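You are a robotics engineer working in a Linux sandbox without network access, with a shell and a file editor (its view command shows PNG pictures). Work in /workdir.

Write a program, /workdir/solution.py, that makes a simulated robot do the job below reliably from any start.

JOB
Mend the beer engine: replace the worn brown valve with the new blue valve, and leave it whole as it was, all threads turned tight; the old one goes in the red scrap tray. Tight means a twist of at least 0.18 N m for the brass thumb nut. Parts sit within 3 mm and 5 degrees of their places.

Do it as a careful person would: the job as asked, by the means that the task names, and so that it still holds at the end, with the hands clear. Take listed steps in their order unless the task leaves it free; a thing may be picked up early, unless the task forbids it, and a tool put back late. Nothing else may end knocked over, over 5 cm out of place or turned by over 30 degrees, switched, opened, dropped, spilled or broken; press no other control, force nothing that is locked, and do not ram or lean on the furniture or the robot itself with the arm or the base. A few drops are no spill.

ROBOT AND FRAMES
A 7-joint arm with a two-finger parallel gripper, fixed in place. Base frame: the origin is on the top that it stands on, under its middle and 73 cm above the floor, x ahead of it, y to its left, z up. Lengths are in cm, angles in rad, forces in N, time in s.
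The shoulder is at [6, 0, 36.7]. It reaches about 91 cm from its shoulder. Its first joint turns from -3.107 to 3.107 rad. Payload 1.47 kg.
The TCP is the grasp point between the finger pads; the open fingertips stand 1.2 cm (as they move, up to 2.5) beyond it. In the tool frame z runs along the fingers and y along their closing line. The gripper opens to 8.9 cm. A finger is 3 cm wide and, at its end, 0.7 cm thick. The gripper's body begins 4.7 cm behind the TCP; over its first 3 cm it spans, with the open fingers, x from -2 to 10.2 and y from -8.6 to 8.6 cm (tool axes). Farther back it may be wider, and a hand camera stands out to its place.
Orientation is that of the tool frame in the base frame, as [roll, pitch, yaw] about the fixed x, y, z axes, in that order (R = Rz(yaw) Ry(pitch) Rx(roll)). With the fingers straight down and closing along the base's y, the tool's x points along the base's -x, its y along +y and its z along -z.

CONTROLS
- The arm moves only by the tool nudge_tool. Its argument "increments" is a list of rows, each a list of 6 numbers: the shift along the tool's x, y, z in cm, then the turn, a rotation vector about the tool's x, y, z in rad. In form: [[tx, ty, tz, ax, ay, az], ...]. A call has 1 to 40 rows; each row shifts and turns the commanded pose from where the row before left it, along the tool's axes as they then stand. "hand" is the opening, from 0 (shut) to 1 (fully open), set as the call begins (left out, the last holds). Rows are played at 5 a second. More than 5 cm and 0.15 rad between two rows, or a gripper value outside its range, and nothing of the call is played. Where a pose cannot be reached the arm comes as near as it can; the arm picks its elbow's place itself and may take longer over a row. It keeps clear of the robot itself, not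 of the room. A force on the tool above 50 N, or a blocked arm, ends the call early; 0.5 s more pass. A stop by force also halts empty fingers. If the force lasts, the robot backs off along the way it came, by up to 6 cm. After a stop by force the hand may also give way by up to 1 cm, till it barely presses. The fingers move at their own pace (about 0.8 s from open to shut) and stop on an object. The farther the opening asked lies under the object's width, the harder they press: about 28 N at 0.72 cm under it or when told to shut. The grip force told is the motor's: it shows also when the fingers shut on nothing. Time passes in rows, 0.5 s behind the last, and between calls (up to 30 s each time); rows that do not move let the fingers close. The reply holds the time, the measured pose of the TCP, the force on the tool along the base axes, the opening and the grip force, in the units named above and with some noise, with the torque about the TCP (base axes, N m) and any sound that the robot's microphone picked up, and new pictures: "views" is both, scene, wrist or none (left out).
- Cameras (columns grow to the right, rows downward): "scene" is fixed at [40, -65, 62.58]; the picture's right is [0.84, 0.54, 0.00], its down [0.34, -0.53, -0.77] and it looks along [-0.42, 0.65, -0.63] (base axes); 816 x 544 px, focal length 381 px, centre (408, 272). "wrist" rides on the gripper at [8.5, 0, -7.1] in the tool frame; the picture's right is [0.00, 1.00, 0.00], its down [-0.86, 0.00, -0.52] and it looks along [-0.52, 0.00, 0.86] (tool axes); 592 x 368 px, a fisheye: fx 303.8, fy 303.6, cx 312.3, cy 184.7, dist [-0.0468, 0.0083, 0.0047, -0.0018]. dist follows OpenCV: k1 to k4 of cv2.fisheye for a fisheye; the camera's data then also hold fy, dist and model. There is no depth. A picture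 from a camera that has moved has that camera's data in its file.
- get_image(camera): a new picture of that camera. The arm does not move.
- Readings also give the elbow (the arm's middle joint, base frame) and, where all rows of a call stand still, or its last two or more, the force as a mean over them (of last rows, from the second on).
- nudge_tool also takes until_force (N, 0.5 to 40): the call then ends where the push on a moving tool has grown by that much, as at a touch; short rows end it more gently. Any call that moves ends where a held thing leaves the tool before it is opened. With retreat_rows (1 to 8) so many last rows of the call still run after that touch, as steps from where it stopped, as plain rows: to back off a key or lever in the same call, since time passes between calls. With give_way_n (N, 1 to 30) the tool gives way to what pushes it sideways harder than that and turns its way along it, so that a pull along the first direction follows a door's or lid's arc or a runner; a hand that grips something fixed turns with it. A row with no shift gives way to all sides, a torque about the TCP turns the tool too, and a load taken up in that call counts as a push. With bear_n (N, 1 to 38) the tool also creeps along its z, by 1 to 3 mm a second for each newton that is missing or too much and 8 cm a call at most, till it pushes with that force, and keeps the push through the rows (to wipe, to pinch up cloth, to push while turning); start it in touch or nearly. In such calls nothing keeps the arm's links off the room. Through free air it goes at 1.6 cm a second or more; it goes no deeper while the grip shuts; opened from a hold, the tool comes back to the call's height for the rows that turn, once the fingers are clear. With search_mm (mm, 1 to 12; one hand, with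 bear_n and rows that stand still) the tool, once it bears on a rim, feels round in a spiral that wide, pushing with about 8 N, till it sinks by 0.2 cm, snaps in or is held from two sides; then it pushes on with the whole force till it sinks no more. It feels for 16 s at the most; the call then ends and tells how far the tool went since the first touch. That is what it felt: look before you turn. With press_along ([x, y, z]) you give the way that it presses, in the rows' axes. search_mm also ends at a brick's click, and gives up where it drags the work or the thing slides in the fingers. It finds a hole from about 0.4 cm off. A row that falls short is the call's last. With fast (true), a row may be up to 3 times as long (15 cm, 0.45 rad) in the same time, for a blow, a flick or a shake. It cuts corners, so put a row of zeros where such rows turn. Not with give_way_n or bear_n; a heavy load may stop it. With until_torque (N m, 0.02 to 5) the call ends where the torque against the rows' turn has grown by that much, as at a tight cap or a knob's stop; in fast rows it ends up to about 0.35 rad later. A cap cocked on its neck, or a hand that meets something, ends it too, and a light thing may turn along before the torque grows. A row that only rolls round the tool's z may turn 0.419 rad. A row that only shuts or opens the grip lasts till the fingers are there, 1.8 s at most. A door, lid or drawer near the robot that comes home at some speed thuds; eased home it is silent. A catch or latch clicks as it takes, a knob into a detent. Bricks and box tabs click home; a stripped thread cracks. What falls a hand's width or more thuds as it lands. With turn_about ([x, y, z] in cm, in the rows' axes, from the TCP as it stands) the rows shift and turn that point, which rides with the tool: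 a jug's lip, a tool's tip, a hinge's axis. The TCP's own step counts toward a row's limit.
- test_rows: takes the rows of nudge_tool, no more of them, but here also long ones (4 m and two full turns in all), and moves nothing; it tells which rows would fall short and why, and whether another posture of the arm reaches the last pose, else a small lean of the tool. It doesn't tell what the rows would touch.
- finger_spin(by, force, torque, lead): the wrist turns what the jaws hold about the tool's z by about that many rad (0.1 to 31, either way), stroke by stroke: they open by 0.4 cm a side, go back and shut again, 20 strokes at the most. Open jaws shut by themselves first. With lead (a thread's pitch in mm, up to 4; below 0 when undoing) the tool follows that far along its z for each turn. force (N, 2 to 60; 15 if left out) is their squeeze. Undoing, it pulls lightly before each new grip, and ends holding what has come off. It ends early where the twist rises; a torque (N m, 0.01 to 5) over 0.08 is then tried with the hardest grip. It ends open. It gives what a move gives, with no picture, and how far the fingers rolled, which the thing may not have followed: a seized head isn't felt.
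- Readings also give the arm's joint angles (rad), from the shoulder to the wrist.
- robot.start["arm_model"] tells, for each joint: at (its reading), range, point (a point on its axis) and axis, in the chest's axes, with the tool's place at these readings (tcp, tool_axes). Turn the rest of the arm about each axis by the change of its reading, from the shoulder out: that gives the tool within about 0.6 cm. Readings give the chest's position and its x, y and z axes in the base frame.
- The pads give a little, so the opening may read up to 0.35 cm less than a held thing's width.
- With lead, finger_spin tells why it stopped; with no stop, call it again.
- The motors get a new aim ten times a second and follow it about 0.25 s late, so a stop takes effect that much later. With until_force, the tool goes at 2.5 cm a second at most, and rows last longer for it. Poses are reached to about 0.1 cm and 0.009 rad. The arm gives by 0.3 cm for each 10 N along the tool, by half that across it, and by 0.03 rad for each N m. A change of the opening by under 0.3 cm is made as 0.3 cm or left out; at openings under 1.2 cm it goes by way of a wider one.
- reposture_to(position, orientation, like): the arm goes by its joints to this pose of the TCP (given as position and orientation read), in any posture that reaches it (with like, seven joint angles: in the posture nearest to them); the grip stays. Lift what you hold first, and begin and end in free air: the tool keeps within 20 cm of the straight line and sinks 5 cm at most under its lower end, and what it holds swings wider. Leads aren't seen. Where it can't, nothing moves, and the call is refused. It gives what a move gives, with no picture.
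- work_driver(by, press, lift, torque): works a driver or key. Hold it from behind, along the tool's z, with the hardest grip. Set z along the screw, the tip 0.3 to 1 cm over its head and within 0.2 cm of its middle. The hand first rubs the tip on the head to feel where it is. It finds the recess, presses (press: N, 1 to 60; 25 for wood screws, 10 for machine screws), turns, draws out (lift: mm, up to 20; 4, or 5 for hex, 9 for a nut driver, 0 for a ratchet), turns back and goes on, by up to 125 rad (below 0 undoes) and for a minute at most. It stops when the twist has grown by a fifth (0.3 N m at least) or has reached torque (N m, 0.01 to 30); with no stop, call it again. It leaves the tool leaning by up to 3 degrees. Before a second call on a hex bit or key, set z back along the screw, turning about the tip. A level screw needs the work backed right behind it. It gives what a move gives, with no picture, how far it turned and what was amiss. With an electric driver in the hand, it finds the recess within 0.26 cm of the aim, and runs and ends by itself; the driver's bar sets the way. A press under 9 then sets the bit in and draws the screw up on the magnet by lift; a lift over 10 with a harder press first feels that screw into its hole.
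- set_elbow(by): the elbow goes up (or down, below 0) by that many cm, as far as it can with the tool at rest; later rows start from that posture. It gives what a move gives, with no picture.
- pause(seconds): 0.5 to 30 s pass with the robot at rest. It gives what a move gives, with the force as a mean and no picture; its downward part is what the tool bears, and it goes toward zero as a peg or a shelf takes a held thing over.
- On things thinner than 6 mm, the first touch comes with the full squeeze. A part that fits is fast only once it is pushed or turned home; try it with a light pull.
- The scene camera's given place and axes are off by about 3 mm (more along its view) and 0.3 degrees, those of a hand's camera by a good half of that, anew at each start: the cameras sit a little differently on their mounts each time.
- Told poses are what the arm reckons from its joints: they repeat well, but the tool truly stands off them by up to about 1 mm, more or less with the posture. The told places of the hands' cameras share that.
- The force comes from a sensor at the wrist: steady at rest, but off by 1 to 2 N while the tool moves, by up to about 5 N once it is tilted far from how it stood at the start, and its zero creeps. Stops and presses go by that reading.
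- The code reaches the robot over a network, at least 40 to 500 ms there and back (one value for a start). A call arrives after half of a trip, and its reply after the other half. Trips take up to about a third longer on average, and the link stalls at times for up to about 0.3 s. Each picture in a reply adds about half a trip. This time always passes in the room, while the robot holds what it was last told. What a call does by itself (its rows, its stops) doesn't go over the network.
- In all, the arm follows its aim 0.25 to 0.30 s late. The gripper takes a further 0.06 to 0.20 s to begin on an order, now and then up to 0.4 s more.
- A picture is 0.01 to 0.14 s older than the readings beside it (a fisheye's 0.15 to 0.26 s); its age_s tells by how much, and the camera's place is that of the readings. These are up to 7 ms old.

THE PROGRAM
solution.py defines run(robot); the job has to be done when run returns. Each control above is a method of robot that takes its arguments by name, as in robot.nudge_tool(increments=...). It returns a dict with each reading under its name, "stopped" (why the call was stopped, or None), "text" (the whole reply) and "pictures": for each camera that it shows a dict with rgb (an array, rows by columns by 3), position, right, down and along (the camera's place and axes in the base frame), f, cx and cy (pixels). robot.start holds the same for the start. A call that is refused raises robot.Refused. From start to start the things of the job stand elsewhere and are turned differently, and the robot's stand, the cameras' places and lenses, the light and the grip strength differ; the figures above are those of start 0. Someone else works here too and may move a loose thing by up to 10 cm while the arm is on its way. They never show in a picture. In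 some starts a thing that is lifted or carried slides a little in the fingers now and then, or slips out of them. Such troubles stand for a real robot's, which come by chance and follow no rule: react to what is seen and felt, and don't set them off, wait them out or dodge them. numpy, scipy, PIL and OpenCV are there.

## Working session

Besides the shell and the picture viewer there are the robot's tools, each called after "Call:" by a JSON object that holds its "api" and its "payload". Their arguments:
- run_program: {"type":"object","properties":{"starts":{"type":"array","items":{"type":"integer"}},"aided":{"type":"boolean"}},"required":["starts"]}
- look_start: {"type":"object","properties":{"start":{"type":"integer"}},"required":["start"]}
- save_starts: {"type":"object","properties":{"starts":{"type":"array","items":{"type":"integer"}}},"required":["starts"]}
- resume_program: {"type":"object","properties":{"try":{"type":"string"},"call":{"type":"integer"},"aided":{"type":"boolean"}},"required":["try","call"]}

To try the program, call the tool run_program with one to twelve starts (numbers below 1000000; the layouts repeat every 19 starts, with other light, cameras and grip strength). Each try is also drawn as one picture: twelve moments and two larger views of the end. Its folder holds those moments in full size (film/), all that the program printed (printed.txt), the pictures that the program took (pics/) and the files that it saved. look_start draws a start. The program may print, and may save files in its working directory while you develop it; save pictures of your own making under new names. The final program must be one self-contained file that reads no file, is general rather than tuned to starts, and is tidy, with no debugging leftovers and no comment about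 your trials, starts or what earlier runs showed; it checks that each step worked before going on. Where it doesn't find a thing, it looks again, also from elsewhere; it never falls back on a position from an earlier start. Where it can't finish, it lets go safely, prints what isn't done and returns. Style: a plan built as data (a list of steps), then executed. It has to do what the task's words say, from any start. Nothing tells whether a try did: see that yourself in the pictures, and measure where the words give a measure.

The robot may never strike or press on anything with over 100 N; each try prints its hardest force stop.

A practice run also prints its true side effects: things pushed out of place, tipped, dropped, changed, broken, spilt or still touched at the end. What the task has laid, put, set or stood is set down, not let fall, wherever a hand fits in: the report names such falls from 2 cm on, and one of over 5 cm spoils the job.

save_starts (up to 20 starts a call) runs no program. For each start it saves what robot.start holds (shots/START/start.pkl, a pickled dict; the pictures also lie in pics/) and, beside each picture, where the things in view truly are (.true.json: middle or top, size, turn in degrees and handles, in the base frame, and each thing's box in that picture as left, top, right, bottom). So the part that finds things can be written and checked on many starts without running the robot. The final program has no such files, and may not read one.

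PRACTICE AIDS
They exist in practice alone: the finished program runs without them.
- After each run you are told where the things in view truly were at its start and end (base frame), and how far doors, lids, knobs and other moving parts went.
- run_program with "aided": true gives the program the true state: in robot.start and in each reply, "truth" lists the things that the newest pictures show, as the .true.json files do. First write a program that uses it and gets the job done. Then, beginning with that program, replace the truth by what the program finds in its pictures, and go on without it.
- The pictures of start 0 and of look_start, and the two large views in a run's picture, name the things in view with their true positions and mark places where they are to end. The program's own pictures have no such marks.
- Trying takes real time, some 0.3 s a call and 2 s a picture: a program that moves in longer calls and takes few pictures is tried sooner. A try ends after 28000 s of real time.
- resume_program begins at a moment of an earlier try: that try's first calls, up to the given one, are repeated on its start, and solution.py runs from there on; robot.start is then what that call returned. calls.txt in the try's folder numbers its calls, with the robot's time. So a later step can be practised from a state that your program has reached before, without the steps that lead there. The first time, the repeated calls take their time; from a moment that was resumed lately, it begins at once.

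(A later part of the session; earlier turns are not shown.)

```bash
cd /workdir && awk '$1>=575 && $1<=700' runs/035_start118/log.txt | cut -c1-200; cat > t22.py <<'EOF'
import pickle,glob,numpy as np,sys
def load(p):
    out=[]
    with open(p,'rb') as f:
        while True:
            try: out.append(pickle.load(f))
            except EOFError: return out
for d in sorted(glob.glob('runs/03[1-9]_start*')):
    try: L=load(d+'/log.pkl')
    except Exception as e: continue
    last=None
    for r in L:
        if r['call'][0]=='reposture_to':
            print(d[5:],r['n'],np.round(last['position'],1),np.round(last['joint angles'],2),'->',np.round(r['joint angles'],2),'dt %.1f'%(r['clock']-last['clock']),r['stopped'] and r['stopped'][:60])
        if 'joint angles' in r: last=r
EOF
python3 t22.py | cut -c1-230
```

```text
581 867s hold far nut [-0.04 -0.00 2.71] -0.00 seen [-0.17 0.001 2.82] w 2.76 H[-0.07 0.06 2.71]t0
581 867s carry 32 [2.00 2.00 2.00 2.00 2.00 2.00 5.39 9.62 12.22 13.62 14.80]
582 871s !! stopped in row 2: the held thing left the tool; the commanded pose is now the measured one
583 872s TROUBLE the far nut slipped out of the fingers
595 889s guess far nut 0.93 [47.61 14.05 -0.014 -2.09 0.010 -0.05] T(-0.07 -0.04 z0.0 t0 y108.0)
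607 908s checked ((0.93 [47.50 14.07 0.04 0.00 0.03 0.004])) T(-0.01 -0.04 z0.0 t0 y108.0)
607 908s grip far nut 1.78 0.37 0.00
616 925s see far nut [47.51 14.01 0.00 0.00 0.00 0.00] 0.37 moved [-0.001 -0.04] T(-0.01 -0.01 z0.0 t0 y108.0)
627 943s guess far nut 0.93 [47.59 14.00 -0.12 0.00 -0.04 -0.05] T(-0.05 -0.02 z0.0 t0 y108.0)
639 962s checked ((0.93 [47.55 14.03 -0.014 0.00 0.006 -0.03])) T(-0.03 -0.03 z0.0 t0 y108.0)
639 962s grip far nut 1.79 0.37 0.00
645 976s see far nut [47.51 14.02 0.00 0.00 0.00 0.00] 0.37 moved [-0.02 -0.010] T(-0.01 -0.02 z0.0 t0 y108.0)
656 994s guess far nut 0.93 [47.66 13.92 0.04 2.79 -0.08 -0.08] T(-0.09 0.02 z0.0 t0 y108.0)
668 1013s checked ((0.93 [47.52 14.05 -0.017 0.00 0.02 -0.000])) T(-0.02 -0.03 z0.0 t0 y108.0)
668 1013s grip far nut 1.78 0.37 0.00
674 1027s see far nut [47.49 14.01 0.00 0.00 0.00 0.00] 0.37 moved [-0.03 -0.02] T(0.01 -0.01 z0.0 t0 y108.0)
685 1045s guess far nut 0.92 [47.53 13.93 0.04 0.70 -0.07 0.015] T(-0.04 0.02 z0.0 t0 y108.0)
697 1064s checked ((0.93 [47.54 14.04 0.02 0.00 0.018 -0.018])) T(-0.03 -0.03 z0.0 t0 y108.0)
697 1064s grip far nut 1.79 0.37 0.00
698 1064s any far nut -2.50 w 2.76 down [0.00 0.00 -1.00] [12.51 8.33 2.53] 0
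031_start1 30 [39.1 47.2 31.9] [ 1.36  0.4  -0.49  1.58  0.2   1.2   0.04] -> [ 0.93  0.36  0.04  1.59 -0.02  1.19  0.18] dt 4.6 None
031_start1 97 [29.  51.2 19. ] [ 1.92  0.69 -0.92  1.8   0.65  0.99  1.51] -> [ 1.31  0.47 -0.19  1.84  0.11  0.85  1.86] dt 1.6 None
031_start1 208 [37.9 53.2 26.9] [ 0.78  0.58  0.34  1.44 -0.2   1.16 -1.58] -> [ 1.    0.56  0.04  1.43 -0.03  1.16 -1.68] dt 1.2 None
031_start1 212 [37.8 53.2 27. ] [ 1.42  0.62 -0.53  1.43  0.32  1.18  1.51] -> [ 0.99  0.56  0.05  1.44 -0.03  1.14  1.72] dt 9.8 None
031_start1 219 [25.6 44.9 23.9] [ 0.9   0.18  0.27  2.1  -0.06  0.87  0.05] -> [ 1.1   0.17  0.06  2.1  -0.01  0.87  0.01] dt 1.2 None
031_start1 223 [25.6 45.  23.9] [ 0.88  0.18  0.29  2.1  -0.06  0.87 -2.06] -> [ 1.08  0.17  0.08  2.1  -0.02  0.87 -2.09] dt 3.3 None
031_start1 248 [38.8 57.  19. ] [ 0.8   0.74  0.38  1.46 -0.48  0.92 -2.05] -> [ 1.09  0.7  -0.02  1.48 -0.14  0.86 -2.24] dt 1.2 None
031_start1 282 [31.  24.3 19. ] [ 1.2  -0.18 -0.44  2.66 -0.13  0.64  0.08] -> [ 0.76 -0.16  0.01  2.66  0.    0.64 -0.02] dt 1.3 None
031_start1 342 [37.7 43.7 27. ] [ 0.7   0.29  0.27  1.85 -0.09  1.   -0.13] -> [ 0.87  0.29  0.08  1.84 -0.03  1.01 -0.17] dt 1.0 None
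031_start1 378 [33.8 29.5 19. ] [ 0.52  0.02  0.29  2.46 -0.01  0.66 -2.09] -> [ 0.52  0.02  0.29  2.46 -0.01  0.66 -2.09] dt 1.1 None
031_start1 427 [20.6 28.7 19. ] [ 0.64 -0.28  0.48  2.74  0.2   0.66 -0.08] -> [ 1.04 -0.25  0.07  2.75  0.02  0.64  0.06] dt 1.3 None
031_start1 465 [21.  28.8 27.1] [ 1.38 -0.44 -0.27  2.62 -0.14  0.96 -1.59] -> [ 1.09 -0.43  0.01  2.63  0.    0.95 -1.7 ] dt 1.3 None
031_start1 469 [20.8 28.7 27. ] [ 0.45 -0.53  0.61  2.62  0.36  1.    1.4 ] -> [ 1.04 -0.44  0.05  2.64  0.02  0.94  1.68] dt 5.1 None
031_start1 482 [13.2 35.2 19.3] [ 1.1  -0.14  0.28  2.62  0.06  0.65  2.05] -> [ 1.32 -0.13  0.05  2.62  0.01  0.65  2.09] dt 1.2 None
031_start1 490 [13.2 35.2 27.1] [ 1.71 -0.32 -0.34  2.52 -0.13  0.92 -1.99] -> [ 1.35 -0.3   0.02  2.52  0.01  0.92 -2.1 ] dt 1.3 None
031_start1 509 [24.1 17.2 20. ] [ 1.03 -0.62 -0.33  2.96 -0.27  0.78  0.19] -> [ 0.76 -0.59 -0.    2.97 -0.    0.76  0.  ] dt 1.3 None
031_start1 513 [24.1 17.2 19.9] [ 1.12 -0.63 -0.44  2.96 -0.35  0.8  -1.84] -> [ 0.79 -0.59 -0.04  2.96 -0.02  0.76 -2.08] dt 2.6 None
031_start1 517 [18.4 21.7 19.8] [ 0.26 -0.84  0.91  2.92  0.78  0.99  1.52] -> [ 1.01 -0.59  0.05  2.97  0.04  0.75  2.08] dt 1.8 None
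031_start1 521 [18.5 21.7 19.8] [ 1.37 -0.62 -0.39  2.96 -0.31  0.78  0.23] -> [ 1.03 -0.58  0.01  2.97  0.01  0.76 -0.01] dt 1.4 None
031_start1 525 [18.5 21.7 19.8] [ 1.39 -0.62 -0.41  2.96 -0.33  0.79 -1.86] -> [ 1.06 -0.58 -0.01  2.97 -0.01  0.76 -2.09] dt 2.7 None
031_start1 529 [29.6 23.2 19.7] [ 0.05 -0.31  0.76  2.7   0.34  0.71  1.85] -> [ 0.74 -0.24  0.04  2.71  0.01  0.67  2.09] dt 1.8 None
031_start1 536 [29.6 23.2 19.7] [ 1.28 -0.27 -0.53  2.7  -0.22  0.68 -1.93] -> [ 0.78 -0.24 -0.    2.71 -0.    0.67 -2.09] dt 2.8 None
031_start1 540 [38.7  8.9 19.6] [-0.04 -0.22  0.32  2.68  0.11  0.67  2.02] -> [ 0.25 -0.21  0.02  2.68  0.01  0.67  2.09] dt 1.2 None
031_start1 547 [38.7  9.  19.5] [ 0.74 -0.23 -0.48  2.68 -0.18  0.67 -1.96] -> [ 0.28 -0.21 -0.01  2.69 -0.01  0.66 -2.09] dt 2.8 None
031_start1 554 [46.5 16.2 19.5] [ 0.11  0.1   0.28  2.34 -0.05  0.7   0.03] -> [ 0.28  0.1   0.1   2.34 -0.02  0.7   0.01] dt 1.2 None
031_start1 564 [23.6 31.6 27. ] [ 0.48 -0.34  0.56  2.51  0.22  0.94 -0.18] -> [ 1.03 -0.29  0.03  2.51  0.    0.92 -0.  ] dt 1.6 None
031_start1 571 [20.8 28.7 27. ] [ 0.7  -0.47  0.38  2.63  0.21  0.96  1.53] -> [ 1.02 -0.44  0.07  2.63  0.04  0.95  1.66] dt 4.7 None
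031_start1 575 [15.3 33.1 20.8] [ 1.05 -0.23  0.25  2.66  0.09  0.71  2.03] -> [ 1.29 -0.23  0.01  2.66  0.01  0.71  2.09] dt 1.2 None
031_start1 579 [15.3 33.1 20.9] [ 1.58 -0.24 -0.29  2.66 -0.1   0.72  0.08] -> [ 1.3  -0.22 -0.    2.66 -0.    0.71  0.  ] dt 1.2 None
031_start1 586 [14.4 35.8 20.4] [ 1.08 -0.14  0.27  2.58  0.06  0.69  2.05] -> [ 1.34 -0.13  0.    2.58  0.    0.69  2.1 ] dt 1.2 None
031_start1 594 [14.4 35.7 27. ] [ 1.66 -0.29 -0.31  2.5  -0.11  0.92 -2.01] -> [ 1.33 -0.27  0.01  2.5   0.    0.92 -2.1 ] dt 1.1 None
031_start1 604 [33.5 41.5 27. ] [ 1.23  0.16 -0.25  2.03  0.04  0.96 -1.73] -> [ 0.97  0.15  0.02  2.03 -0.01  0.96 -1.7 ] dt 1.3 None
031_start1 608 [13.5 23.9 27. ] [ 0.84 -0.81  0.4   2.82  0.33  1.11  1.42] -> [ 1.22 -0.76  0.04  2.84  0.04  1.06  1.67] dt 20.3 None
031_start1 618 [ 9.4 24.7 19.6] [ 2.   -0.69 -0.68  2.94 -0.56  0.85 -1.69] -> [ 1.35 -0.58  0.1   2.97  0.08  0.75 -2.15] dt 3.1 None
031_start1 622 [30.1 23.  19.5] [ 0.07 -0.3   0.72  2.7   0.31  0.69  1.86] -> [ 0.72 -0.22  0.04  2.71  0.02  0.66  2.09] dt 1.7 None
031_start1 629 [30.1 23.  19.5] [ 1.22 -0.26 -0.48  2.71 -0.19  0.67 -1.96] -> [ 0.76 -0.23  0.    2.71  0.    0.66 -2.1 ] dt 2.9 None
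031_start1 649 [45.8 20.6 21.4] [ 0.12  0.09  0.36  2.29 -0.04  0.76 -2.06] -> [ 0.46  0.09  0.02  2.28 -0.    0.77 -2.1 ] dt 1.1 None
031_start1 662 [30.9 -1.2 27. ] [ 0.56 -0.89 -0.57  2.82 -0.48  1.17 -1.68] -> [ 0.08 -0.76 -0.12  2.84 -0.1   1.06 -2.01] dt 1.3 None
031_start1 666 [23.6 31.6 27. ] [ 0.28 -0.4   0.75  2.5   0.33  0.97 -0.27] -> [ 1.04 -0.29  0.03  2.51  0.01  0.92 -0.  ] dt 1.8 None
031_start1 673 [20.8 28.8 27. ] [ 0.69 -0.47  0.39  2.63  0.22  0.96  1.52] -> [ 1.05 -0.44  0.04  2.63  0.02  0.94  1.68] dt 4.7 None
031_start1 687 [12.9 33.6 20.4] [ 1.01 -0.23  0.37  2.66  0.13  0.7   2.  ] -> [ 1.41 -0.22 -0.04  2.66 -0.01  0.69  2.11] dt 1.4 None
031_start1 691 [12.8 33.7 20.3] [ 1.64 -0.22 -0.27  2.66 -0.1   0.7   0.07] -> [ 1.38 -0.21 -0.    2.66 -0.01  0.69  0.  ] dt 1.3 None
031_start1 699 [33.5 41.4 27. ] [ 1.29  0.16 -0.32  2.02  0.06  0.97 -0.04] -> [ 0.97  0.15  0.02  2.02 -0.    0.97  0.  ] dt 1.3 None
031_start1 712 [28.8 23.6 20. ] [ 0.55 -0.27  0.26  2.72  0.11  0.69  2.02] -> [ 0.74 -0.26  0.07  2.72  0.03  0.68  2.08] dt 1.1 None
031_start1 719 [28.8 23.6 20. ] [ 1.33 -0.3  -0.56  2.72 -0.25  0.7  -1.92] -> [ 0.8  -0.26 -0.    2.72  0.    0.68 -2.1 ] dt 2.8 None
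031_start1 726 [37.4 32.7 19.6] [ 0.47  0.15  0.34  2.28 -0.08  0.72  0.06] -> [ 0.75  0.14  0.06  2.28 -0.02  0.72  0.01] dt 1.2 None
031_start1 731 [37.4 32.6 20.1] [ 0.55  0.13  0.25  2.28 -0.04  0.73 -2.06] -> [ 0.78  0.13  0.02  2.28  0.    0.73 -2.1 ] dt 0.9 None
031_start1 735 [44.8 15.8 20. ] [ 0.67  0.03 -0.28  2.41  0.01  0.7   2.09] -> [ 0.67  0.03 -0.28  2.41  0.01  0.7   2.09] dt 1.3 None
031_start1 745 [46.6 39.6 19.6] [ 1.16  0.52 -0.44  1.79  0.28  0.9   1.92] -> [ 0.79  0.47 -0.02  1.81  0.01  0.87  2.1 ] dt 1.4 None
031_start1 749 [46.6 39.6 19.5] [ 0.48  0.49  0.34  1.8  -0.21  0.88  0.14] -> [ 0.76  0.47  0.02  1.8  -0.01  0.87  0.01] dt 1.3 None
031_start1 754 [46.6 39.6 19.8] [ 0.42  0.5   0.41  1.8  -0.25  0.89 -1.93] -> [ 0.74  0.46  0.04  1.81 -0.02  0.87 -2.09] dt 1.2 None
031_start1 761 [19.9 20.7 19.8] [ 1.24 -0.6  -0.31  2.96 -0.25  0.78  0.18] -> [ 0.96 -0.58  0.02  2.97  0.01  0.76 -0.  ] dt 1.3 None
031_start1 768 [19.9 20.8 27.1] [ 1.35 -0.8  -0.36  2.83 -0.29  1.1  -1.85] -> [ 0.99 -0.76 -0.    2.84 -0.    1.06 -2.09] dt 1.2 None
031_start1 772 [23.6 31.6 27. ] [ 0.58 -0.32  0.47  2.51  0.18  0.93 -0.14] -> [ 1.03 -0.29  0.03  2.51  0.01  0.92 -0.01] dt 1.4 None
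031_start1 779 [20.8 28.7 27. ] [ 0.7  -0.47  0.38  2.63  0.21  0.96  1.53] -> [ 1.05 -0.44  0.04  2.63  0.02  0.94  1.68] dt 4.5 None
031_start1 783 [13.2 35.3 19.5] [ 1.11 -0.14  0.26  2.62  0.06  0.66  2.05] -> [ 1.39 -0.13 -0.02  2.61 -0.    0.66  2.1 ] dt 1.2 None
031_start1 791 [13.2 35.4 20.2] [ 1.66 -0.16 -0.29  2.61 -0.08  0.68 -2.04] -> [ 1.36 -0.15  0.01  2.61  0.    0.68 -2.1 ] dt 1.2 None
031_start1 795 [15.6 35.9 20.2] [ 0.91 -0.13  0.41  2.57  0.08  0.69  2.04] -> [ 1.24 -0.12  0.07  2.57  0.02  0.69  2.09] dt 1.3 None
031_start1 802 [15.6 35.9 20.2] [ 1.6  -0.12 -0.29  2.57 -0.06  0.69 -2.06] -> [ 1.28 -0.12  0.03  2.57  0.    0.69 -2.1 ] dt 2.6 None
031_start1 806 [14.9 34.  19.5] [ 0.93 -0.18  0.39  2.65  0.11  0.66  2.02] -> [ 1.29 -0.16  0.03  2.65  0.01  0.66  2.09] dt 1.3 None
031_start1 814 [14.9 33.9 27. ] [ 1.67 -0.35 -0.34  2.55 -0.15  0.93 -1.98] -> [ 1.3  -0.33  0.01  2.55  0.    0.92 -2.1 ] dt 1.2 None
031_start1 830 [18.4 21.8 19.9] [ 0.84 -0.6   0.26  2.96  0.21  0.77  1.95] -> [ 1.02 -0.58  0.04  2.97  0.04  0.76  2.08] dt 1.1 None
031_start1 834 [18.4 21.8 19.8] [ 1.38 -0.61 -0.39  2.96 -0.32  0.79  0.23] -> [ 1.03 -0.58  0.02  2.96  0.02  0.76 -0.01] dt 1.4 None
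031_start1 839 [18.4 21.7 20.1] [ 1.41 -0.64 -0.43  2.96 -0.35  0.81 -1.84] -> [ 1.06 -0.6  -0.01  2.96 -0.01  0.77 -2.09] dt 1.3 None
031_start1 846 [47.4 16.1 20.1] [ 0.11  0.11  0.27  2.31 -0.05  0.73  0.04] -> [ 0.24  0.11  0.13  2.31 -0.02  0.73  0.02] dt 1.2 None
031_start1 850 [47.4 16.1 20.1] [ 0.11  0.11  0.26  2.31 -0.04  0.73 -2.06] -> [ 0.3   0.11  0.08  2.31 -0.01  0.73 -2.09] dt 2.4 None
031_start1 854 [22.  19.2 19.5] [ 0.4  -0.65  0.57  2.96  0.47  0.81  1.76] -> [ 0.83 -0.58  0.05  2.97  0.04  0.74  2.07] dt 1.5 None
031_start1 858 [22.  19.2 19.5] [ 1.2  -0.61 -0.39  2.96 -0.32  0.78  0.23] -> [ 0.86 -0.57  0.01  2.97  0.01  0.74 -0.01] dt 1.3 None
031_start1 862 [22.  19.2 19.5] [ 1.22 -0.61 -0.42  2.96 -0.34  0.78 -1.86] -> [ 0.89 -0.58 -0.02  2.97 -0.01  0.74 -2.09] dt 2.8 None
031_start1 867 [30.1 23.1 19. ] [-0.04 -0.3   0.84  2.7   0.36  0.68  1.83] -> [ 0.69 -0.21  0.08  2.71  0.03  0.64  2.08] dt 1.7 None
031_start10 27 [ 59.8 -25.4  32. ] [-0.23  0.45 -0.27  1.48  0.12  1.23  0.27] -> [-0.43  0.43 -0.02  1.49  0.01  1.22  0.34] dt 4.3 None
031_start10 93 [56.7 -6.5 18.9] [ 0.65  0.46 -0.83  2.03  0.46  0.84  0.35] -> [ 0.01  0.32 -0.15  2.05  0.07  0.77  0.61] dt 1.6 None
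031_start10 159 [40.5  8.8 19. ] [ 0.68 -0.15 -0.44  2.63 -0.11  0.65  0.6 ] -> [ 0.31 -0.13 -0.06  2.63 -0.02  0.65  0.53] dt 1.3 None
031_start10 192 [ 53.8 -21.4  19. ] [-0.13  0.37 -0.31  2.    0.16  0.8   0.26] -> [-0.4   0.35 -0.02  2.    0.01  0.79  0.36] dt 1.1 None
031_start10 300 [30.5  5.1 27. ] [ 0.51 -0.78 -0.29  2.83 -0.23  1.09 -1.49] -> [ 0.23 -0.75 -0.02  2.83 -0.02  1.06 -1.68] dt 1.2 None
031_start10 304 [30.5  5.1 27. ] [-0.28 -0.83  0.47  2.82  0.37  1.13  1.37] -> [ 0.18 -0.76  0.03  2.84  0.02  1.06  1.68] dt 3.0 None
031_start10 313 [29.9  7.2 19. ] [ 0.52 -0.57 -0.28  2.98 -0.22  0.73  0.16] -> [ 0.28 -0.55  0.01  2.98  0.01  0.72 -0.  ] dt 1.1 None
031_start10 318 [29.9  7.2 27. ] [ 0.66 -0.81 -0.35  2.83 -0.29  1.1  -1.85] -> [ 0.32 -0.76 -0.03  2.84 -0.02  1.06 -2.08] dt 1.2 None
031_start10 322 [30.8  3.  27. ] [-0.26 -0.8   0.36  2.83  0.29  1.1  -0.26] -> [ 0.08 -0.76  0.04  2.84  0.03  1.06 -0.03] dt 1.5 None
031_start10 368 [41.8 -7.5 19. ] [ 0.88 -0.22 -1.12  2.59 -0.32  0.68  0.58] -> [-0.28 -0.1   0.08  2.6   0.01  0.64  0.34] dt 2.1 None
031_start10 455 [42.  -7.5 27. ] [-0.56 -0.29  0.34  2.49  0.13  0.92  1.6 ] -> [-0.22 -0.27  0.01  2.49  0.01  0.92  1.69] dt 8.8 None
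031_start10 465 [ 42.4 -17.4  24.2] [-0.16 -0.1  -0.29  2.41 -0.04  0.83 -2.07] -> [-0.29 -0.1  -0.15  2.41 -0.02  0.83 -2.09] dt 2.9 None
031_start11 26 [39.1 40.1 32. ] [ 1.21  0.18 -0.36  1.85  0.07  1.12  0.04] -> [ 0.98  0.17 -0.1   1.85  0.02  1.12  0.08] dt 4.9 None
031_start11 99 [47.3 36.5 19. ] [ 1.54  0.68 -0.96  1.84  0.66  0.98 -0.49] -> [ 0.53  0.45  0.22  1.87 -0.13  0.85  0.02] dt 2.2 None
031_start11 169 [36.9 20.2 19. ] [ 1.42 -0.13 -0.85  2.58 -0.17  0.65 -0.08] -> [ 0.57 -0.09  0.01  2.59 -0.    0.64 -0.21] dt 1.9 None
031_start11 203 [38.  30.  26.9] [ 0.39 -0.03  0.35  2.25  0.02  0.92 -0.05] -> [ 0.4  -0.03  0.36  2.25  0.02  0.92 -0.05] dt 1.2 None
031_start11 207 [40.6 33.2 27. ] [ 0.41  0.1   0.37  2.1  -0.04  0.95  0.03] -> [ 0.6   0.1   0.17  2.1  -0.02  0.95  0.01] dt 1.6 None
031_start11 214 [37.7 30.4 27. ] [ 0.48 -0.03  0.28  2.25  0.01  0.92  1.69] -> [ 0.48 -0.03  0.28  2.25  0.01  0.92  1.69] dt 10.8 None
031_start11 218 [35.6 31.2 22.6] [ 0.5   0.02  0.31  2.34 -0.01  0.79  2.1 ] -> [ 0.5   0.02  0.31  2.34 -0.01  0.79  2.1 ] dt 1.5 None
031_start11 222 [35.6 31.2 22.5] [ 0.48  0.02  0.34  2.34 -0.01  0.79  0.01] -> [ 0.48  0.02  0.34  2.34 -0.01  0.79  0.01] dt 1.5 None
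031_start11 226 [35.6 31.2 22.5] [ 0.45  0.01  0.36  2.34 -0.    0.78 -2.1 ] -> [ 0.45  0.01  0.36  2.34 -0.    0.78 -2.1 ] dt 3.7 None
031_start11 254 [19.2 34.1 27. ] [ 0.25 -0.45  0.9   2.48  0.43  1.    0.06] -> [ 1.13 -0.28  0.07  2.5   0.03  0.92  0.39] dt 1.9 None
031_start11 264 [21.8 31.4 27. ] [ 0.8  -0.34  0.29  2.54  0.12  0.93  1.6 ] -> [ 1.06 -0.32  0.04  2.54  0.02  0.92  1.69] dt 7.2 None
031_start12 26 [ 24.4 -57.5  32. ] [-0.82  0.53 -0.59  1.43  0.3   1.27  0.13] -> [-1.22  0.46 -0.06  1.44  0.03  1.24  0.3 ] dt 5.2 None
031_start12 88 [ 35.5 -35.   19. ] [-0.01  0.26 -0.87  2.26  0.3   0.73 -0.56] -> [-0.81  0.17 -0.06  2.26  0.02  0.71 -0.35] dt 1.9 None
031_start12 161 [ 30.3 -20.4  27. ] [-0.44 -0.48 -0.26  2.65 -0.14  0.96 -1.58] -> [-0.68 -0.46 -0.02  2.65 -0.01  0.95 -1.7 ] dt 1.4 None
031_start12 165 [ 30.4 -20.4  27. ] [-1.31 -0.55  0.59  2.64  0.35  1.    1.4 ] -> [-0.76 -0.46  0.06  2.65  0.03  0.95  1.67] dt 4.2 None
031_start12 169 [ 30.4 -38.4  27. ] [-0.74  0.02 -0.26  2.19  0.    0.94 -0.  ] -> [-0.74  0.02 -0.26  2.19  0.    0.94 -0.  ] dt 1.5 None
031_start12 176 [ 30.4 -38.3  27. ] [-0.44  0.02 -0.56  2.19  0.01  0.93 -1.71] -> [-0.44  0.02 -0.56  2.19  0.01  0.93 -1.71] dt 1.9 None
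< truncated lines 120-713 >
...t112 357 [38.6 38.3 27. ] [ 0.36  0.19  0.53  2.   -0.12  0.98  0.09] -> [ 0.83  0.17  0.04  2.   -0.    0.97  0.  ] dt 1.5 None
035_start112 376 [40.4 30.7 18.9] [ 0.35  0.19  0.39  2.26 -0.11  0.71 -2.02] -> [ 0.69  0.18  0.04  2.26 -0.01  0.71 -2.09] dt 1.2 None
035_start112 463 [20.7 28.7 19. ] [ 1.46 -0.27 -0.38  2.74 -0.16  0.65  0.43] -> [ 1.14 -0.25 -0.04  2.74 -0.01  0.65  0.32] dt 1.3 None
035_start112 664 [23.9 31.9 19. ] [ 0.62 -0.12  0.44  2.6   0.09  0.64  2.23] -> [ 0.95 -0.1   0.11  2.6   0.02  0.64  2.28] dt 1.3 None
035_start112 687 [24.6 40.2 27. ] [ 0.82 -0.02  0.32  2.24  0.01  0.93  1.69] -> [ 0.82 -0.02  0.32  2.24  0.01  0.93  1.69] dt 2.8 None
035_start112 692 [21.3 40.3 19. ] [ 0.85  0.1   0.36  2.37 -0.05  0.68  2.14] -> [ 1.05  0.09  0.16  2.37 -0.02  0.68  2.12] dt 1.2 None
035_start112 697 [21.3 40.3 19. ] [ 0.88  0.1   0.33  2.37 -0.05  0.68  0.04] -> [ 1.09  0.09  0.12  2.37 -0.02  0.68  0.01] dt 1.1 None
035_start112 732 [29.2 42.2 19. ] [ 0.56  0.15  0.48  2.43 -0.47  0.31  0.67] -> [ 1.17  0.13 -0.09  2.43 -0.24  0.31  0.5 ] dt 1.5 None
035_start112 817 [17.5 25.5 19. ] [ 0.28 -0.66  0.97  2.84  0.74  0.86  1.76] -> [ 1.05 -0.42  0.11  2.88  0.07  0.68  2.25] dt 1.9 None
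035_start112 868 [17.5 25.4 19. ] [ 1.49 -0.46 -0.4   2.89 -0.26  0.69 -0.7 ] -> [ 1.14 -0.42  0.02  2.89  0.    0.67 -0.88] dt 1.3 None
035_start112 927 [24. 32. 19.] [ 0.78 -0.1   0.29  2.6   0.04  0.64 -1.08] -> [ 0.96 -0.1   0.11  2.6   0.02  0.65 -1.05] dt 1.0 None
035_start113 27 [ 40.  -39.2  32. ] [-2.9  -0.45  1.86  1.84  0.46  1.2  -0.39] -> [-0.87  0.17  0.01  1.86  0.    1.12 -0.07] dt 5.6 None
035_start113 101 [ 35.9 -21.3  19. ] [ 1.12  0.59 -1.72  2.54  0.8   0.87  1.15] -> [-0.59 -0.1  -0.03  2.59 -0.01  0.65  1.75] dt 2.8 None
035_start113 175 [ 13.9 -28.6  19. ] [ 0.86  0.64 -2.07  2.78  0.76  0.86 -0.02] -> [-1.28 -0.35 -0.02  2.83 -0.02  0.66  0.54] dt 3.6 None
035_start113 375 [ 21.7 -20.7  19. ] [-1.15 -0.52  0.26  2.94  0.2   0.71 -0.52] -> [-0.94 -0.5   0.01  2.94  0.01  0.7  -0.38] dt 1.1 None
035_start113 541 [ 17.6 -24.9  27. ] [-0.56 -0.74 -0.55  2.75 -0.42  1.09 -1.34] -> [-1.24 -0.64  0.1   2.77  0.07  1.01 -1.75] dt 1.7 None
035_start113 545 [ 17.5 -25.   27. ] [-1.96 -0.87  0.76  2.73  0.61  1.19  1.18] -> [-0.98 -0.64 -0.15  2.77 -0.11  1.02  1.79] dt 4.8 None
035_start113 554 [  9.8 -24.7  19. ] [-0.91 -0.65 -0.61  2.96 -0.51  0.8   0.36] -> [-1.45 -0.56  0.05  2.98  0.03  0.72 -0.02] dt 1.5 None
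035_start113 559 [  9.9 -24.6  19. ] [-1.08 -0.59 -0.41  2.97 -0.34  0.75 -1.86] -> [-1.44 -0.56  0.03  2.98  0.02  0.72 -2.12] dt 1.3 None
035_start113 582 [ 24.3 -37.1  19. ] [-1.74  0.12  0.64  2.34 -0.14  0.8  -0.2 ] -> [-1.1   0.1  -0.    2.34 -0.04  0.8  -0.28] dt 1.6 None
035_start113 686 [ 25.  -23.9  19. ] [-1.9  -0.58  1.07  2.75  0.71  0.83  1.78] -> [-1.14 -0.32  0.25  2.8   0.13  0.65  2.2 ] dt 1.8 None
035_start113 884 [ 25.  -23.9  19. ] [-1.28 -0.34  0.41  2.8   0.22  0.67 -1.31] -> [-0.88 -0.31 -0.03  2.8  -0.01  0.65 -1.15] dt 1.3 None
035_start118 27 [61.   5.7 31.9] [ 0.46  0.3  -0.42  1.7   0.13  1.16  0.01] -> [0.1  0.29 0.   1.7  0.   1.16 0.1 ] dt 4.1 None
035_start118 253 [39.9 16.3 19. ] [-0.07 -0.08  0.52  2.56  0.07  0.65  0.39] -> [ 0.32 -0.07  0.13  2.57  0.02  0.65  0.43] dt 1.4 None
035_start118 413 [34.9  5.8 19. ] [-0.18 -0.38  0.41  2.83  0.24  0.68  0.02] -> [ 0.18 -0.35  0.02  2.83  0.01  0.66  0.19] dt 1.3 None
035_start118 508 [53.8 -1.8 22.5] [ 0.27  0.17 -0.31  2.15  0.06  0.83  2.05] -> [-0.02  0.16 -0.02  2.16  0.    0.82  2.1 ] dt 1.3 None
035_start118 515 [53.8 -1.8 22.5] [-0.32  0.17  0.29  2.16 -0.07  0.82 -2.05] -> [-0.04  0.16  0.    2.15 -0.    0.82 -2.1 ] dt 3.8 None
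035_start118 561 [35.   5.7 19. ] [ 0.45 -0.36 -0.28  2.83 -0.16  0.66  0.31] -> [ 0.19 -0.35  0.01  2.83  0.    0.66  0.19] dt 1.1 None
035_start118 604 [47.6 14.  19. ] [ 0.02  0.12  0.3   2.34 -0.06  0.69  0.04] -> [ 0.32  0.11  0.01  2.34  0.    0.69 -0.  ] dt 1.2 None
035_start118 636 [47.6 14.  19.1] [ 0.05  0.12  0.27  2.34 -0.04  0.69  0.03] -> [ 0.33  0.12 -0.    2.34  0.    0.69 -0.  ] dt 1.1 None
035_start118 665 [47.6 14.  19.1] [ 0.05  0.12  0.27  2.34 -0.05  0.69  0.04] -> [ 0.24  0.12  0.08  2.34 -0.01  0.69  0.01] dt 1.1 None
035_start118 694 [47.5 14.  19. ] [ 0.04  0.12  0.28  2.34 -0.04  0.69  0.03] -> [ 0.3   0.11  0.02  2.34  0.    0.69 -0.  ] dt 1.1 None
035_start118 712 [42.1 16.1 27. ] [ 0.82 -0.19 -0.39  2.4  -0.09  0.92  1.54] -> [ 0.4  -0.18  0.01  2.4   0.    0.91  1.46] dt 1.3 None
035_start118 810 [39.6  5.7 19.1] [-2.03  0.32  2.16  2.67 -0.41  0.7   2.61] -> [-1.63  0.22  1.72  2.66 -0.59  0.55  2.28] dt 1.7 the force on the tool passed its limit at 81 N (the readings
035_start118 901 [30.5  5.7 19.1] [-2.    0.93  2.09  2.9  -0.92  1.06  2.98] -> [ 0.21 -0.55  0.03  2.97  0.02  0.72  2.29] dt 3.8 None
035_start118 965 [30.4  5.7 19. ] [ 0.61 -0.6  -0.47  2.96 -0.37  0.76  0.14] -> [ 0.24 -0.55 -0.01  2.98 -0.01  0.72 -0.11] dt 1.3 None
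035_start50 27 [ 24.2 -57.5  32. ] [-0.86  0.52 -0.55  1.43  0.28  1.27  0.15] -> [-1.24  0.47 -0.03  1.44  0.01  1.24  0.3 ] dt 4.0 None
035_start50 92 [ 34.2 -31.2  27.1] [-0.01 -0.13 -0.81  2.31 -0.13  0.93 -0.72] -> [-0.82 -0.09 -0.01  2.32 -0.01  0.92 -0.82] dt 1.8 None
035_start50 179 [ 32.  -20.2  19. ] [-1.2  -0.26  0.56  2.72  0.23  0.66  0.74] -> [-0.69 -0.22  0.03  2.72  0.01  0.64  0.9 ] dt 1.5 None
035_start50 209 [ 22.9 -53.2  18.9] [-1.    0.47 -0.3   1.85  0.17  0.85  0.2 ] -> [-1.23  0.45 -0.04  1.85  0.02  0.84  0.3 ] dt 1.2 None
035_start50 363 [ 24.2 -35.   19. ] [-0.43 -0.02 -0.66  2.5  -0.02  0.65  0.26] -> [-0.43 -0.02 -0.66  2.5  -0.02  0.65  0.26] dt 1.6 None
035_start50 386 [ 25.1 -47.8  27. ] [-0.55  0.26 -0.69  1.95  0.2   1.    0.24] -> [-1.15  0.21 -0.04  1.95  0.    0.99  0.38] dt 1.6 None
035_start50 402 [ 36.9 -44.8  19.3] [-1.23  0.42  0.29  1.91 -0.17  0.83  0.12] -> [-0.96  0.41  0.    1.9  -0.    0.83  0.  ] dt 1.3 None
035_start50 415 [ 36.9 -44.8  19.3] [-1.25  0.42  0.31  1.91 -0.18  0.83 -1.98] -> [-0.97  0.41  0.    1.91  0.    0.83 -2.1 ] dt 3.4 None
035_start50 451 [ 30.3 -54.6  27. ] [-0.61  0.59 -0.71  1.55  0.41  1.16 -0.25] -> [-1.1   0.48 -0.07  1.57  0.03  1.1  -0.02] dt 1.7 None
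035_start50 458 [ 30.4 -50.4  27. ] [-0.89  0.36 -0.26  1.76  0.1   1.04  1.63] -> [-1.08  0.35 -0.04  1.76  0.02  1.03  1.69] dt 6.1 None
035_start50 468 [ 33.5 -50.4  20.6] [-1.61  0.57  0.63  1.75 -0.4   0.96 -1.84] -> [-1.07  0.48 -0.    1.75  0.    0.91 -2.1 ] dt 3.0 None
035_start50 507 [ 24.3 -35.   19. ] [-0.5  -0.02 -0.59  2.5  -0.02  0.65  0.5 ] -> [-0.5  -0.02 -0.59  2.5  -0.02  0.65  0.5 ] dt 1.4 None
035_start50 512 [ 24.2 -35.   19. ] [-0.48 -0.02 -0.61  2.5  -0.02  0.65  0.49] -> [-0.49 -0.02 -0.6   2.5  -0.02  0.65  0.49] dt 1.6 None
035_start50 570 [ 24.3 -35.1  19. ] [-0.48 -0.01 -0.61  2.49 -0.01  0.66  0.49] -> [-0.47 -0.01 -0.61  2.49 -0.01  0.66  0.49] dt 1.5 None
035_start50 575 [ 24.3 -35.   19. ] [-0.47 -0.02 -0.62  2.5  -0.02  0.65  0.49] -> [-0.47 -0.02 -0.62  2.5  -0.02  0.65  0.49] dt 1.5 None
035_start50 626 [ 24.3 -35.   19. ] [-0.45 -0.02 -0.64  2.5  -0.02  0.66  0.49] -> [-0.45 -0.01 -0.64  2.5  -0.02  0.66  0.49] dt 1.6 None
035_start50 727 [ 24.4 -39.6  19. ] [ 0.22  0.58 -1.4   2.3   0.77  0.9   1.74] -> [-0.85  0.11 -0.29  2.35  0.05  0.69  2.26] dt 2.1 None
035_start50 803 [ 24.3 -30.4  19. ] [-0.64 -0.15 -0.39  2.64 -0.11  0.65  2.38] -> [-1.02 -0.14 -0.01  2.64  0.    0.64  2.3 ] dt 1.3 None
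035_start50 880 [ 24.2 -30.4  19. ] [-0.77 -0.14 -0.26  2.64 -0.06  0.64  0.73] -> [-1.01 -0.14 -0.02  2.64 -0.    0.64  0.7 ] dt 1.1 None
035_start51 95 [35.  26.4 19. ] [ 1.21 -0.02 -0.47  2.51 -0.02  0.65 -0.04] -> [ 1.21 -0.03 -0.47  2.51 -0.02  0.65 -0.04] dt 1.4 None
035_start51 215 [21.8 43.5 19. ] [ 0.85  0.2   0.38  2.25 -0.11  0.71  0.52] -> [ 1.19  0.18  0.03  2.25 -0.01  0.71  0.45] dt 1.2 None
035_start51 384 [20.7 28.7 19. ] [ 0.83 -0.26  0.29  2.75  0.12  0.64  0.22] -> [ 1.09 -0.25  0.01  2.74  0.    0.64  0.3 ] dt 1.1 None
035_start51 567 [24. 32. 19.] [ 0.65 -0.11  0.41  2.59  0.08  0.65  2.24] -> [ 0.97 -0.1   0.09  2.59  0.02  0.65  2.28] dt 1.1 None
035_start51 681 [17.4 25.5 19.1] [ 0.57 -0.51  0.66  2.87  0.46  0.74  1.96] -> [ 1.1  -0.42  0.05  2.89  0.03  0.67  2.28] dt 1.5 None
035_start51 739 [17.5 25.5 19. ] [ 1.49 -0.44 -0.39  2.88 -0.26  0.7  -0.3 ] -> [ 1.13 -0.42  0.02  2.89  0.01  0.67 -0.48] dt 1.3 None
035_start52 26 [ 47.1 -39.2  32. ] [-0.51  0.35 -0.3   1.63  0.11  1.18 -0.04] -> [-0.77  0.34  0.    1.63 -0.    1.18  0.03] dt 4.4 None
035_start52 95 [ 39.6 -35.6  19. ] [ 0.04  0.4  -0.9   2.13  0.44  0.81 -0.34] -> [-0.94  0.26  0.12  2.14 -0.04  0.74  0.01] dt 2.0 None
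035_start52 165 [ 20.8 -28.6  19. ] [ 0.98  0.52 -2.01  2.71  0.68  0.8   0.23] -> [-1.08 -0.25 -0.02  2.75 -0.01  0.64  0.75] dt 3.4 None
035_start52 230 [ 44.1 -21.3  19. ] [-0.81  0.11  0.3   2.35 -0.06  0.69  0.32] -> [-0.61  0.11  0.1   2.35 -0.02  0.69  0.3 ] dt 1.3 None
035_start52 497 [ 28.7 -20.8  19. ] [-0.34 -0.33 -0.44  2.79 -0.22  0.67  0.22] -> [-0.71 -0.3  -0.03  2.79 -0.01  0.65  0.06] dt 1.4 None
035_start52 575 [ 32.  -24.   19.1] [-2.19 -0.96  1.41  2.54  1.08  1.16  1.51] -> [-0.13 -0.18 -0.63  2.64 -0.16  0.65  2.42] dt 3.2 None
035_start52 657 [ 25.4 -17.5  19. ] [-1.33 -0.61  0.7   2.92  0.55  0.79  1.91] -> [-0.78 -0.5   0.06  2.94  0.04  0.7   2.27] dt 1.6 None
035_start52 712 [ 25.5 -17.5  19. ] [-0.34 -0.54 -0.47  2.93 -0.36  0.73 -0.16] -> [-0.72 -0.5  -0.02  2.94 -0.02  0.7  -0.4 ] dt 1.4 None
035_start53 5 [  5.7 -35.1  42.6] [-1.24 -0.45 -0.26  2.17 -0.12  1.41  0.09] -> [-1.52 -0.44 -0.04  2.18 -0.02  1.4  -0.  ] dt 1.5 None
035_start53 27 [  5.8 -61.   32. ] [-1.32  0.51 -0.34  1.4   0.18  1.26 -0.11] -> [-1.55  0.5  -0.03  1.39  0.01  1.26 -0.01] dt 3.6 None
035_start53 100 [ -5.4 -31.6  19. ] [-1.25 -0.26 -0.7   2.7  -0.27  0.66 -0.15] -> [-1.86 -0.2  -0.06  2.7  -0.02  0.64 -0.34] dt 1.7 None
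035_start53 205 [  5.9 -35.   32.8] [-1.97 -0.44  0.35  2.43  0.16  1.12  1.57] -> [-1.56 -0.41 -0.01  2.44 -0.01  1.1   1.71] dt 1.4 None
035_start53 212 [  5.8 -35.   32.7] [-1.26 -0.42 -0.28  2.44 -0.13  1.12  0.12] -> [-1.5  -0.4  -0.07  2.44 -0.03  1.11  0.03] dt 1.6 None
035_start53 216 [  5.7 -35.   32.8] [-1.15 -0.44 -0.39  2.43 -0.18  1.13 -1.94] -> [-1.51 -0.4  -0.06  2.44 -0.03  1.11 -2.08] dt 3.5 None
035_start53 246 [ -3.2 -53.1  19. ] [-2.1   0.42  0.38  1.94 -0.22  0.82 -0.55] -> [-1.72  0.4  -0.03  1.93  0.02  0.81 -0.71] dt 1.5 None
035_start53 576 [  5.8 -35.   19. ] [-1.27 -0.16 -0.31  2.65 -0.09  0.65  0.06] -> [-1.48 -0.15 -0.09  2.65 -0.03  0.65  0.02] dt 1.2 None
035_start53 684 [ -5.5 -31.6  27. ] [-1.45 -0.43 -0.45  2.59 -0.22  0.95 -0.17] -> [-1.87 -0.38 -0.04  2.59 -0.02  0.94 -0.34] dt 1.5 None
035_start53 694 [ -0.3 -31.6  27. ] [-2.18 -0.47  0.4   2.63  0.22  0.96  1.52] -> [-1.74 -0.44 -0.02  2.63 -0.01  0.94  1.7 ] dt 3.7 None
035_start53 786 [  5.7 -30.4  19. ] [-2.74 -0.82  1.24  2.73  0.94  1.01  1.6 ] -> [-1.28 -0.34 -0.32  2.81 -0.17  0.65  2.43] dt 2.7 None
035_start53 844 [  5.7 -30.4  19. ] [-0.85 -0.43 -0.8   2.79 -0.47  0.72 -0.13] -> [-1.54 -0.32 -0.05  2.81 -0.02  0.65 -0.46] dt 2.0 None
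035_start54 5 [20.9 28.9 38.6] [ 0.64 -0.56  0.36  2.35  0.2   1.33  0.11] -> [ 1.06 -0.53  0.03  2.36  0.02  1.31  0.29] dt 2.1 None
035_start54 101 [36.5 28.8 19. ] [ 1.96  0.16 -1.2   2.41  0.24  0.68 -0.74] -> [ 0.76  0.06  0.    2.42 -0.    0.67 -0.55] dt 2.6 None
035_start54 245 [29.5 51.4 19. ] [ 0.86  0.5   0.32  1.81 -0.19  0.86  0.48] -> [ 1.12  0.48  0.02  1.81 -0.01  0.86  0.36] dt 1.5 None
035_start54 609 [24. 32. 19.] [ 0.64 -0.11  0.43  2.59  0.08  0.65  2.24] -> [ 0.95 -0.1   0.12  2.59  0.02  0.65  2.28] dt 1.5 None
035_start54 699 [17.5 25.6 19. ] [ 0.43 -0.56  0.82  2.85  0.58  0.78  1.88] -> [ 1.05 -0.42  0.12  2.88  0.08  0.67  2.24] dt 1.9 None
035_start55 90 [27.6 18.9 19. ] [ 1.13 -0.42 -0.47  2.85 -0.3   0.69 -0.38] -> [ 0.73 -0.38 -0.02  2.86 -0.01  0.66 -0.58] dt 1.3 None
035_start55 354 [20.7 28.8 19. ] [ 0.65 -0.28  0.48  2.74  0.2   0.65 -0.07] -> [ 1.06 -0.25  0.04  2.74  0.02  0.64  0.06] dt 1.4 None
035_start55 568 [27.1 42.3 27. ] [ 0.7   0.08  0.41  2.13 -0.04  0.94 -1.2 ] -> [ 1.03  0.07  0.08  2.12 -0.01  0.94 -1.23] dt 1.3 None
035_start55 590 [27.9 41.9 19. ] [ 0.59  0.24  0.51  2.21 -0.17  0.73 -1.97] -> [ 1.05  0.21  0.04  2.2  -0.01  0.73 -2.1 ] dt 1.3 None
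035_start55 676 [24. 32. 19.] [ 0.64 -0.11  0.43  2.6   0.08  0.64  2.24] -> [ 1.01 -0.1   0.05  2.6   0.01  0.64  2.29] dt 1.3 None
035_start56 26 [ 40.1 -39.2  32. ] [-2.89 -0.47  1.85  1.83  0.48  1.22 -0.4 ] -> [-0.85  0.17 -0.    1.85  0.    1.12 -0.07] dt 5.2 None
035_start56 95 [ 10.2 -26.2  19. ] [-0.76 -0.61 -0.75  2.9  -0.57  0.8  -0.2 ] -> [-1.46 -0.48  0.07  2.93  0.05  0.69 -0.66] dt 1.7 None
035_start56 172 [ 24.1 -37.1  19. ] [-0.61  0.04 -0.5   2.43  0.04  0.68 -0.36] -> [-0.98  0.04 -0.14  2.44  0.    0.66 -0.33] dt 1.3 None
035_start56 234 [ 32.1 -17.3  19.1] [-0.98 -0.31  0.43  2.77  0.21  0.66  0.05] -> [-0.57 -0.28 -0.02  2.78 -0.    0.65  0.2 ] dt 1.4 None
035_start56 268 [ 16.8 -31.6  27. ] [-0.79 -0.43 -0.44  2.59 -0.22  0.96 -0.27] -> [-1.2  -0.39 -0.04  2.6  -0.02  0.94 -0.44] dt 1.3 None
035_start56 301 [ 35.9 -39.4  27.1] [-1.17  0.14  0.25  2.04 -0.04  0.96 -0.76] -> [-0.91  0.14 -0.01  2.04  0.    0.96 -0.8 ] dt 1.2 None
035_start56 506 [ 21.8 -20.6  19. ] [-0.68 -0.52 -0.28  2.95 -0.22  0.71  0.03] -> [-0.9  -0.51 -0.02  2.95 -0.02  0.7  -0.11] dt 1.1 None
035_start56 641 [ 25.  -24.   19.1] [-1.63 -0.42  0.79  2.78  0.46  0.72  1.96] -> [-0.91 -0.31  0.01  2.8   0.01  0.65  2.3 ] dt 1.7 None
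035_start56 857 [ 25.  -23.9  19. ] [-1.27 -0.34  0.4   2.8   0.22  0.66 -1.54] -> [-0.89 -0.31 -0.01  2.8  -0.    0.66 -1.36] dt 1.3 None
035_start57 8 [  6.  -35.2  34. ] [-1.21 -0.43 -0.32  2.4  -0.14  1.16  0.13] -> [-1.53 -0.41 -0.04  2.4  -0.01  1.15  0.01] dt 1.6 None
035_start57 30 [  5.8 -61.   31.9] [-1.33  0.51 -0.33  1.4   0.17  1.26 -0.1 ] -> [-1.54  0.49 -0.04  1.4   0.02  1.25 -0.02] dt 3.7 None
035_start57 174 [ 15.5 -46.9  19. ] [-0.36  0.44 -1.06  2.16  0.53  0.82  1.38] -> [-1.16  0.23 -0.22  2.19  0.07  0.73  1.72] dt 2.0 None
035_start57 208 [ -6.2 -30.8  18.9] [-1.4  -0.25 -0.57  2.71 -0.22  0.65 -0.22] -> [-1.89 -0.22 -0.06  2.71 -0.02  0.64 -0.37] dt 1.5 None
035_start57 238 [ 15.6 -39.8  18.9] [-1.62  0.03  0.29  2.44 -0.02  0.66  0.24] -> [-1.62  0.04  0.29  2.44 -0.02  0.66  0.24] dt 1.4 None
035_start57 483 [  5.7 -35.1  19. ] [-1.32 -0.15 -0.26  2.65 -0.06  0.65  0.03] -> [-1.61 -0.15  0.03  2.65  0.01  0.65 -0.02] dt 1.3 None
035_start57 721 [  5.7 -30.4  19.1] [-2.34 -0.44  0.83  2.78  0.49  0.73  1.94] -> [-1.66 -0.32  0.09  2.81  0.04  0.65  2.26] dt 1.8 None
035_start57 763 [  5.7 -30.4  19. ] [-1.17 -0.35 -0.44  2.8  -0.24  0.67 -0.78] -> [-1.53 -0.32 -0.05  2.81 -0.03  0.65 -0.93] dt 1.4 None
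```

```bash
cd /workdir && cat > t22.py <<'EOF'
import pickle,glob,numpy as np,sys
from scipy.spatial.transform import Rotation as R
def load(p):
    out=[]
    with open(p,'rb') as f:
        while True:
            try: out.append(pickle.load(f))
            except EOFError: return out
st=pickle.load(open('shots/0/start.pkl','rb'))
m=st['arm_model']
J=m['joints'] if isinstance(m,dict) and 'joints' in m else m
def fk(q):
    p=np.array(m['tcp'],float); A=np.array(m['tool_axes'],float)
    for j,qq in list(zip(J,q))[::-1]:
        r=R.from_rotvec(np.array(j['axis'])*(qq-j['at'])); p=r.apply(p-j['point'])+j['point']
    return p
rows=[]
for d in sorted(glob.glob('runs/03[1-9]_start*')):
    try: L=load(d+'/log.pkl')
    except Exception as e: continue
    last=None
    for r in L:
        if r['call'][0]=='reposture_to' and not r['stopped']:
            a,b=np.array(last['joint angles']),np.array(r['joint angles'])
            P=np.array([fk(a+(b-a)*s) for s in np.linspace(0,1,11)]); P-=P[0]
            rows.append((abs(a[2]),abs(a[4]),-P[:,2].min(),np.hypot(P[:,0],P[:,1]).max(),last['position'][2]))
        if 'joint angles' in r: last=r
rows=np.array(rows)
for lo,hi in ((0,.5),(.5,.8),(.8,1.1),(1.1,1.5),(1.5,2),(2,4)):
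    s=rows[(rows[:,0]>=lo)&(rows[:,0]<hi)&(rows[:,1]<1.5)]
    if len(s): print(lo,hi,len(s),'sink max %.1f side max %.1f'%(s[:,2].max(),s[:,3].max()))
print('wrist flips',np.round(rows[rows[:,1]>=1.5],1).tolist())
EOF
python3 t22.py; ls runs/035_start118/pics | wc -l; ls runs/035_start118/pics | sed -n '1,3p'; grep -n "" runs/035_start118/calls.txt | sed -n '612,618p' | cut -c1-160
```

```text
282
000_scene.json
000_scene.png
000_wrist.json
612:612 922.4 s nudge_tool
613:613 923.4 s nudge_tool
614:614 924.4 s nudge_tool
615:615 925.4 s nudge_tool
616:616 925.4 s get_image
617:617 927.1 s nudge_tool
618:618 928.3 s nudge_toolTraceback (most recent call last):
  File "/workdir/t22.py", line 25, in <module>
    P=np.array([fk(a+(b-a)*s) for s in np.linspace(0,1,11)]); P-=P[0]
                ~~^^^^^^^^^^^
  File "/workdir/t22.py", line 15, in fk
    r=R.from_rotvec(np.array(j['axis'])*(qq-j['at'])); p=r.apply(p-j['point'])+j['point']
                             ~^^^^^^^^
TypeError: string indices must be integers, not 'str'
```

```bash
cd /workdir && python3 -c "
import pickle
st=pickle.load(open('shots/0/start.pkl','rb'));print(str(st['arm_model'])[:700])"; python3 - <<'EOF'
import json,glob
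for f in sorted(glob.glob('/workdir/runs/035_start118/pics/*wrist.json')):
    j=json.load(open(f))
    if abs(j['position'][0]-55)<4 and abs(j['position'][1]-18)<4 and j['position'][2]<16: print(f[-16:],j['position'])
EOF
```

```text
{'at': [-2.00643, 0.01344, -0.01518, 1.96856, 0.0, 1.15872, 1.11858], 'range': [[-3.05433, 3.05433], [-2.02458, 2.05949], [-3.05433, 3.05433], [-0.05236, 3.15905], [-3.05433, 3.05433], [-1.65806, 3.10669], [-3.05433, 3.05433]], 'point': [[6.0, 0.0, 0.0], [6.0, 0.0, 0.0], [5.83, -0.36, 29.3], [3.55, -5.08, 29.23], [-11.49, -36.13, 22.65], [-11.49, -36.13, 22.65], [-14.8, -42.97, 12.96]], 'axis': [[0.0, 0.0, 1.0], [0.9066, -0.422, 0.0], [-0.0056, -0.0121, 0.9999], [0.9001, -0.4358, -0.0002], [-0.3995, -0.825, -0.3996], [0.9001, -0.4358, -0.0002], [-0.0007, -0.0009, -1.0]], 'slides': [False, False, False, False, False, False, False], 'tcp': [-14.81, -42.99, -2.02], 'tool_axes': [[-1.0, -0.0014,
s/199_wrist.json [57.3, 16.96, 12.43]
s/618_wrist.json [55.87, 15.64, 12.56]
s/626_wrist.json [55.91, 15.56, 9.71]
s/633_wrist.json [55.96, 15.65, 9.75]
s/636_wrist.json [55.99, 15.57, 11.77]
s/669_wrist.json [54.0, 19.53, 12.52]
s/699_wrist.json [54.06, 19.48, 12.59]
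s/729_wrist.json [53.98, 19.58, 12.54]
```

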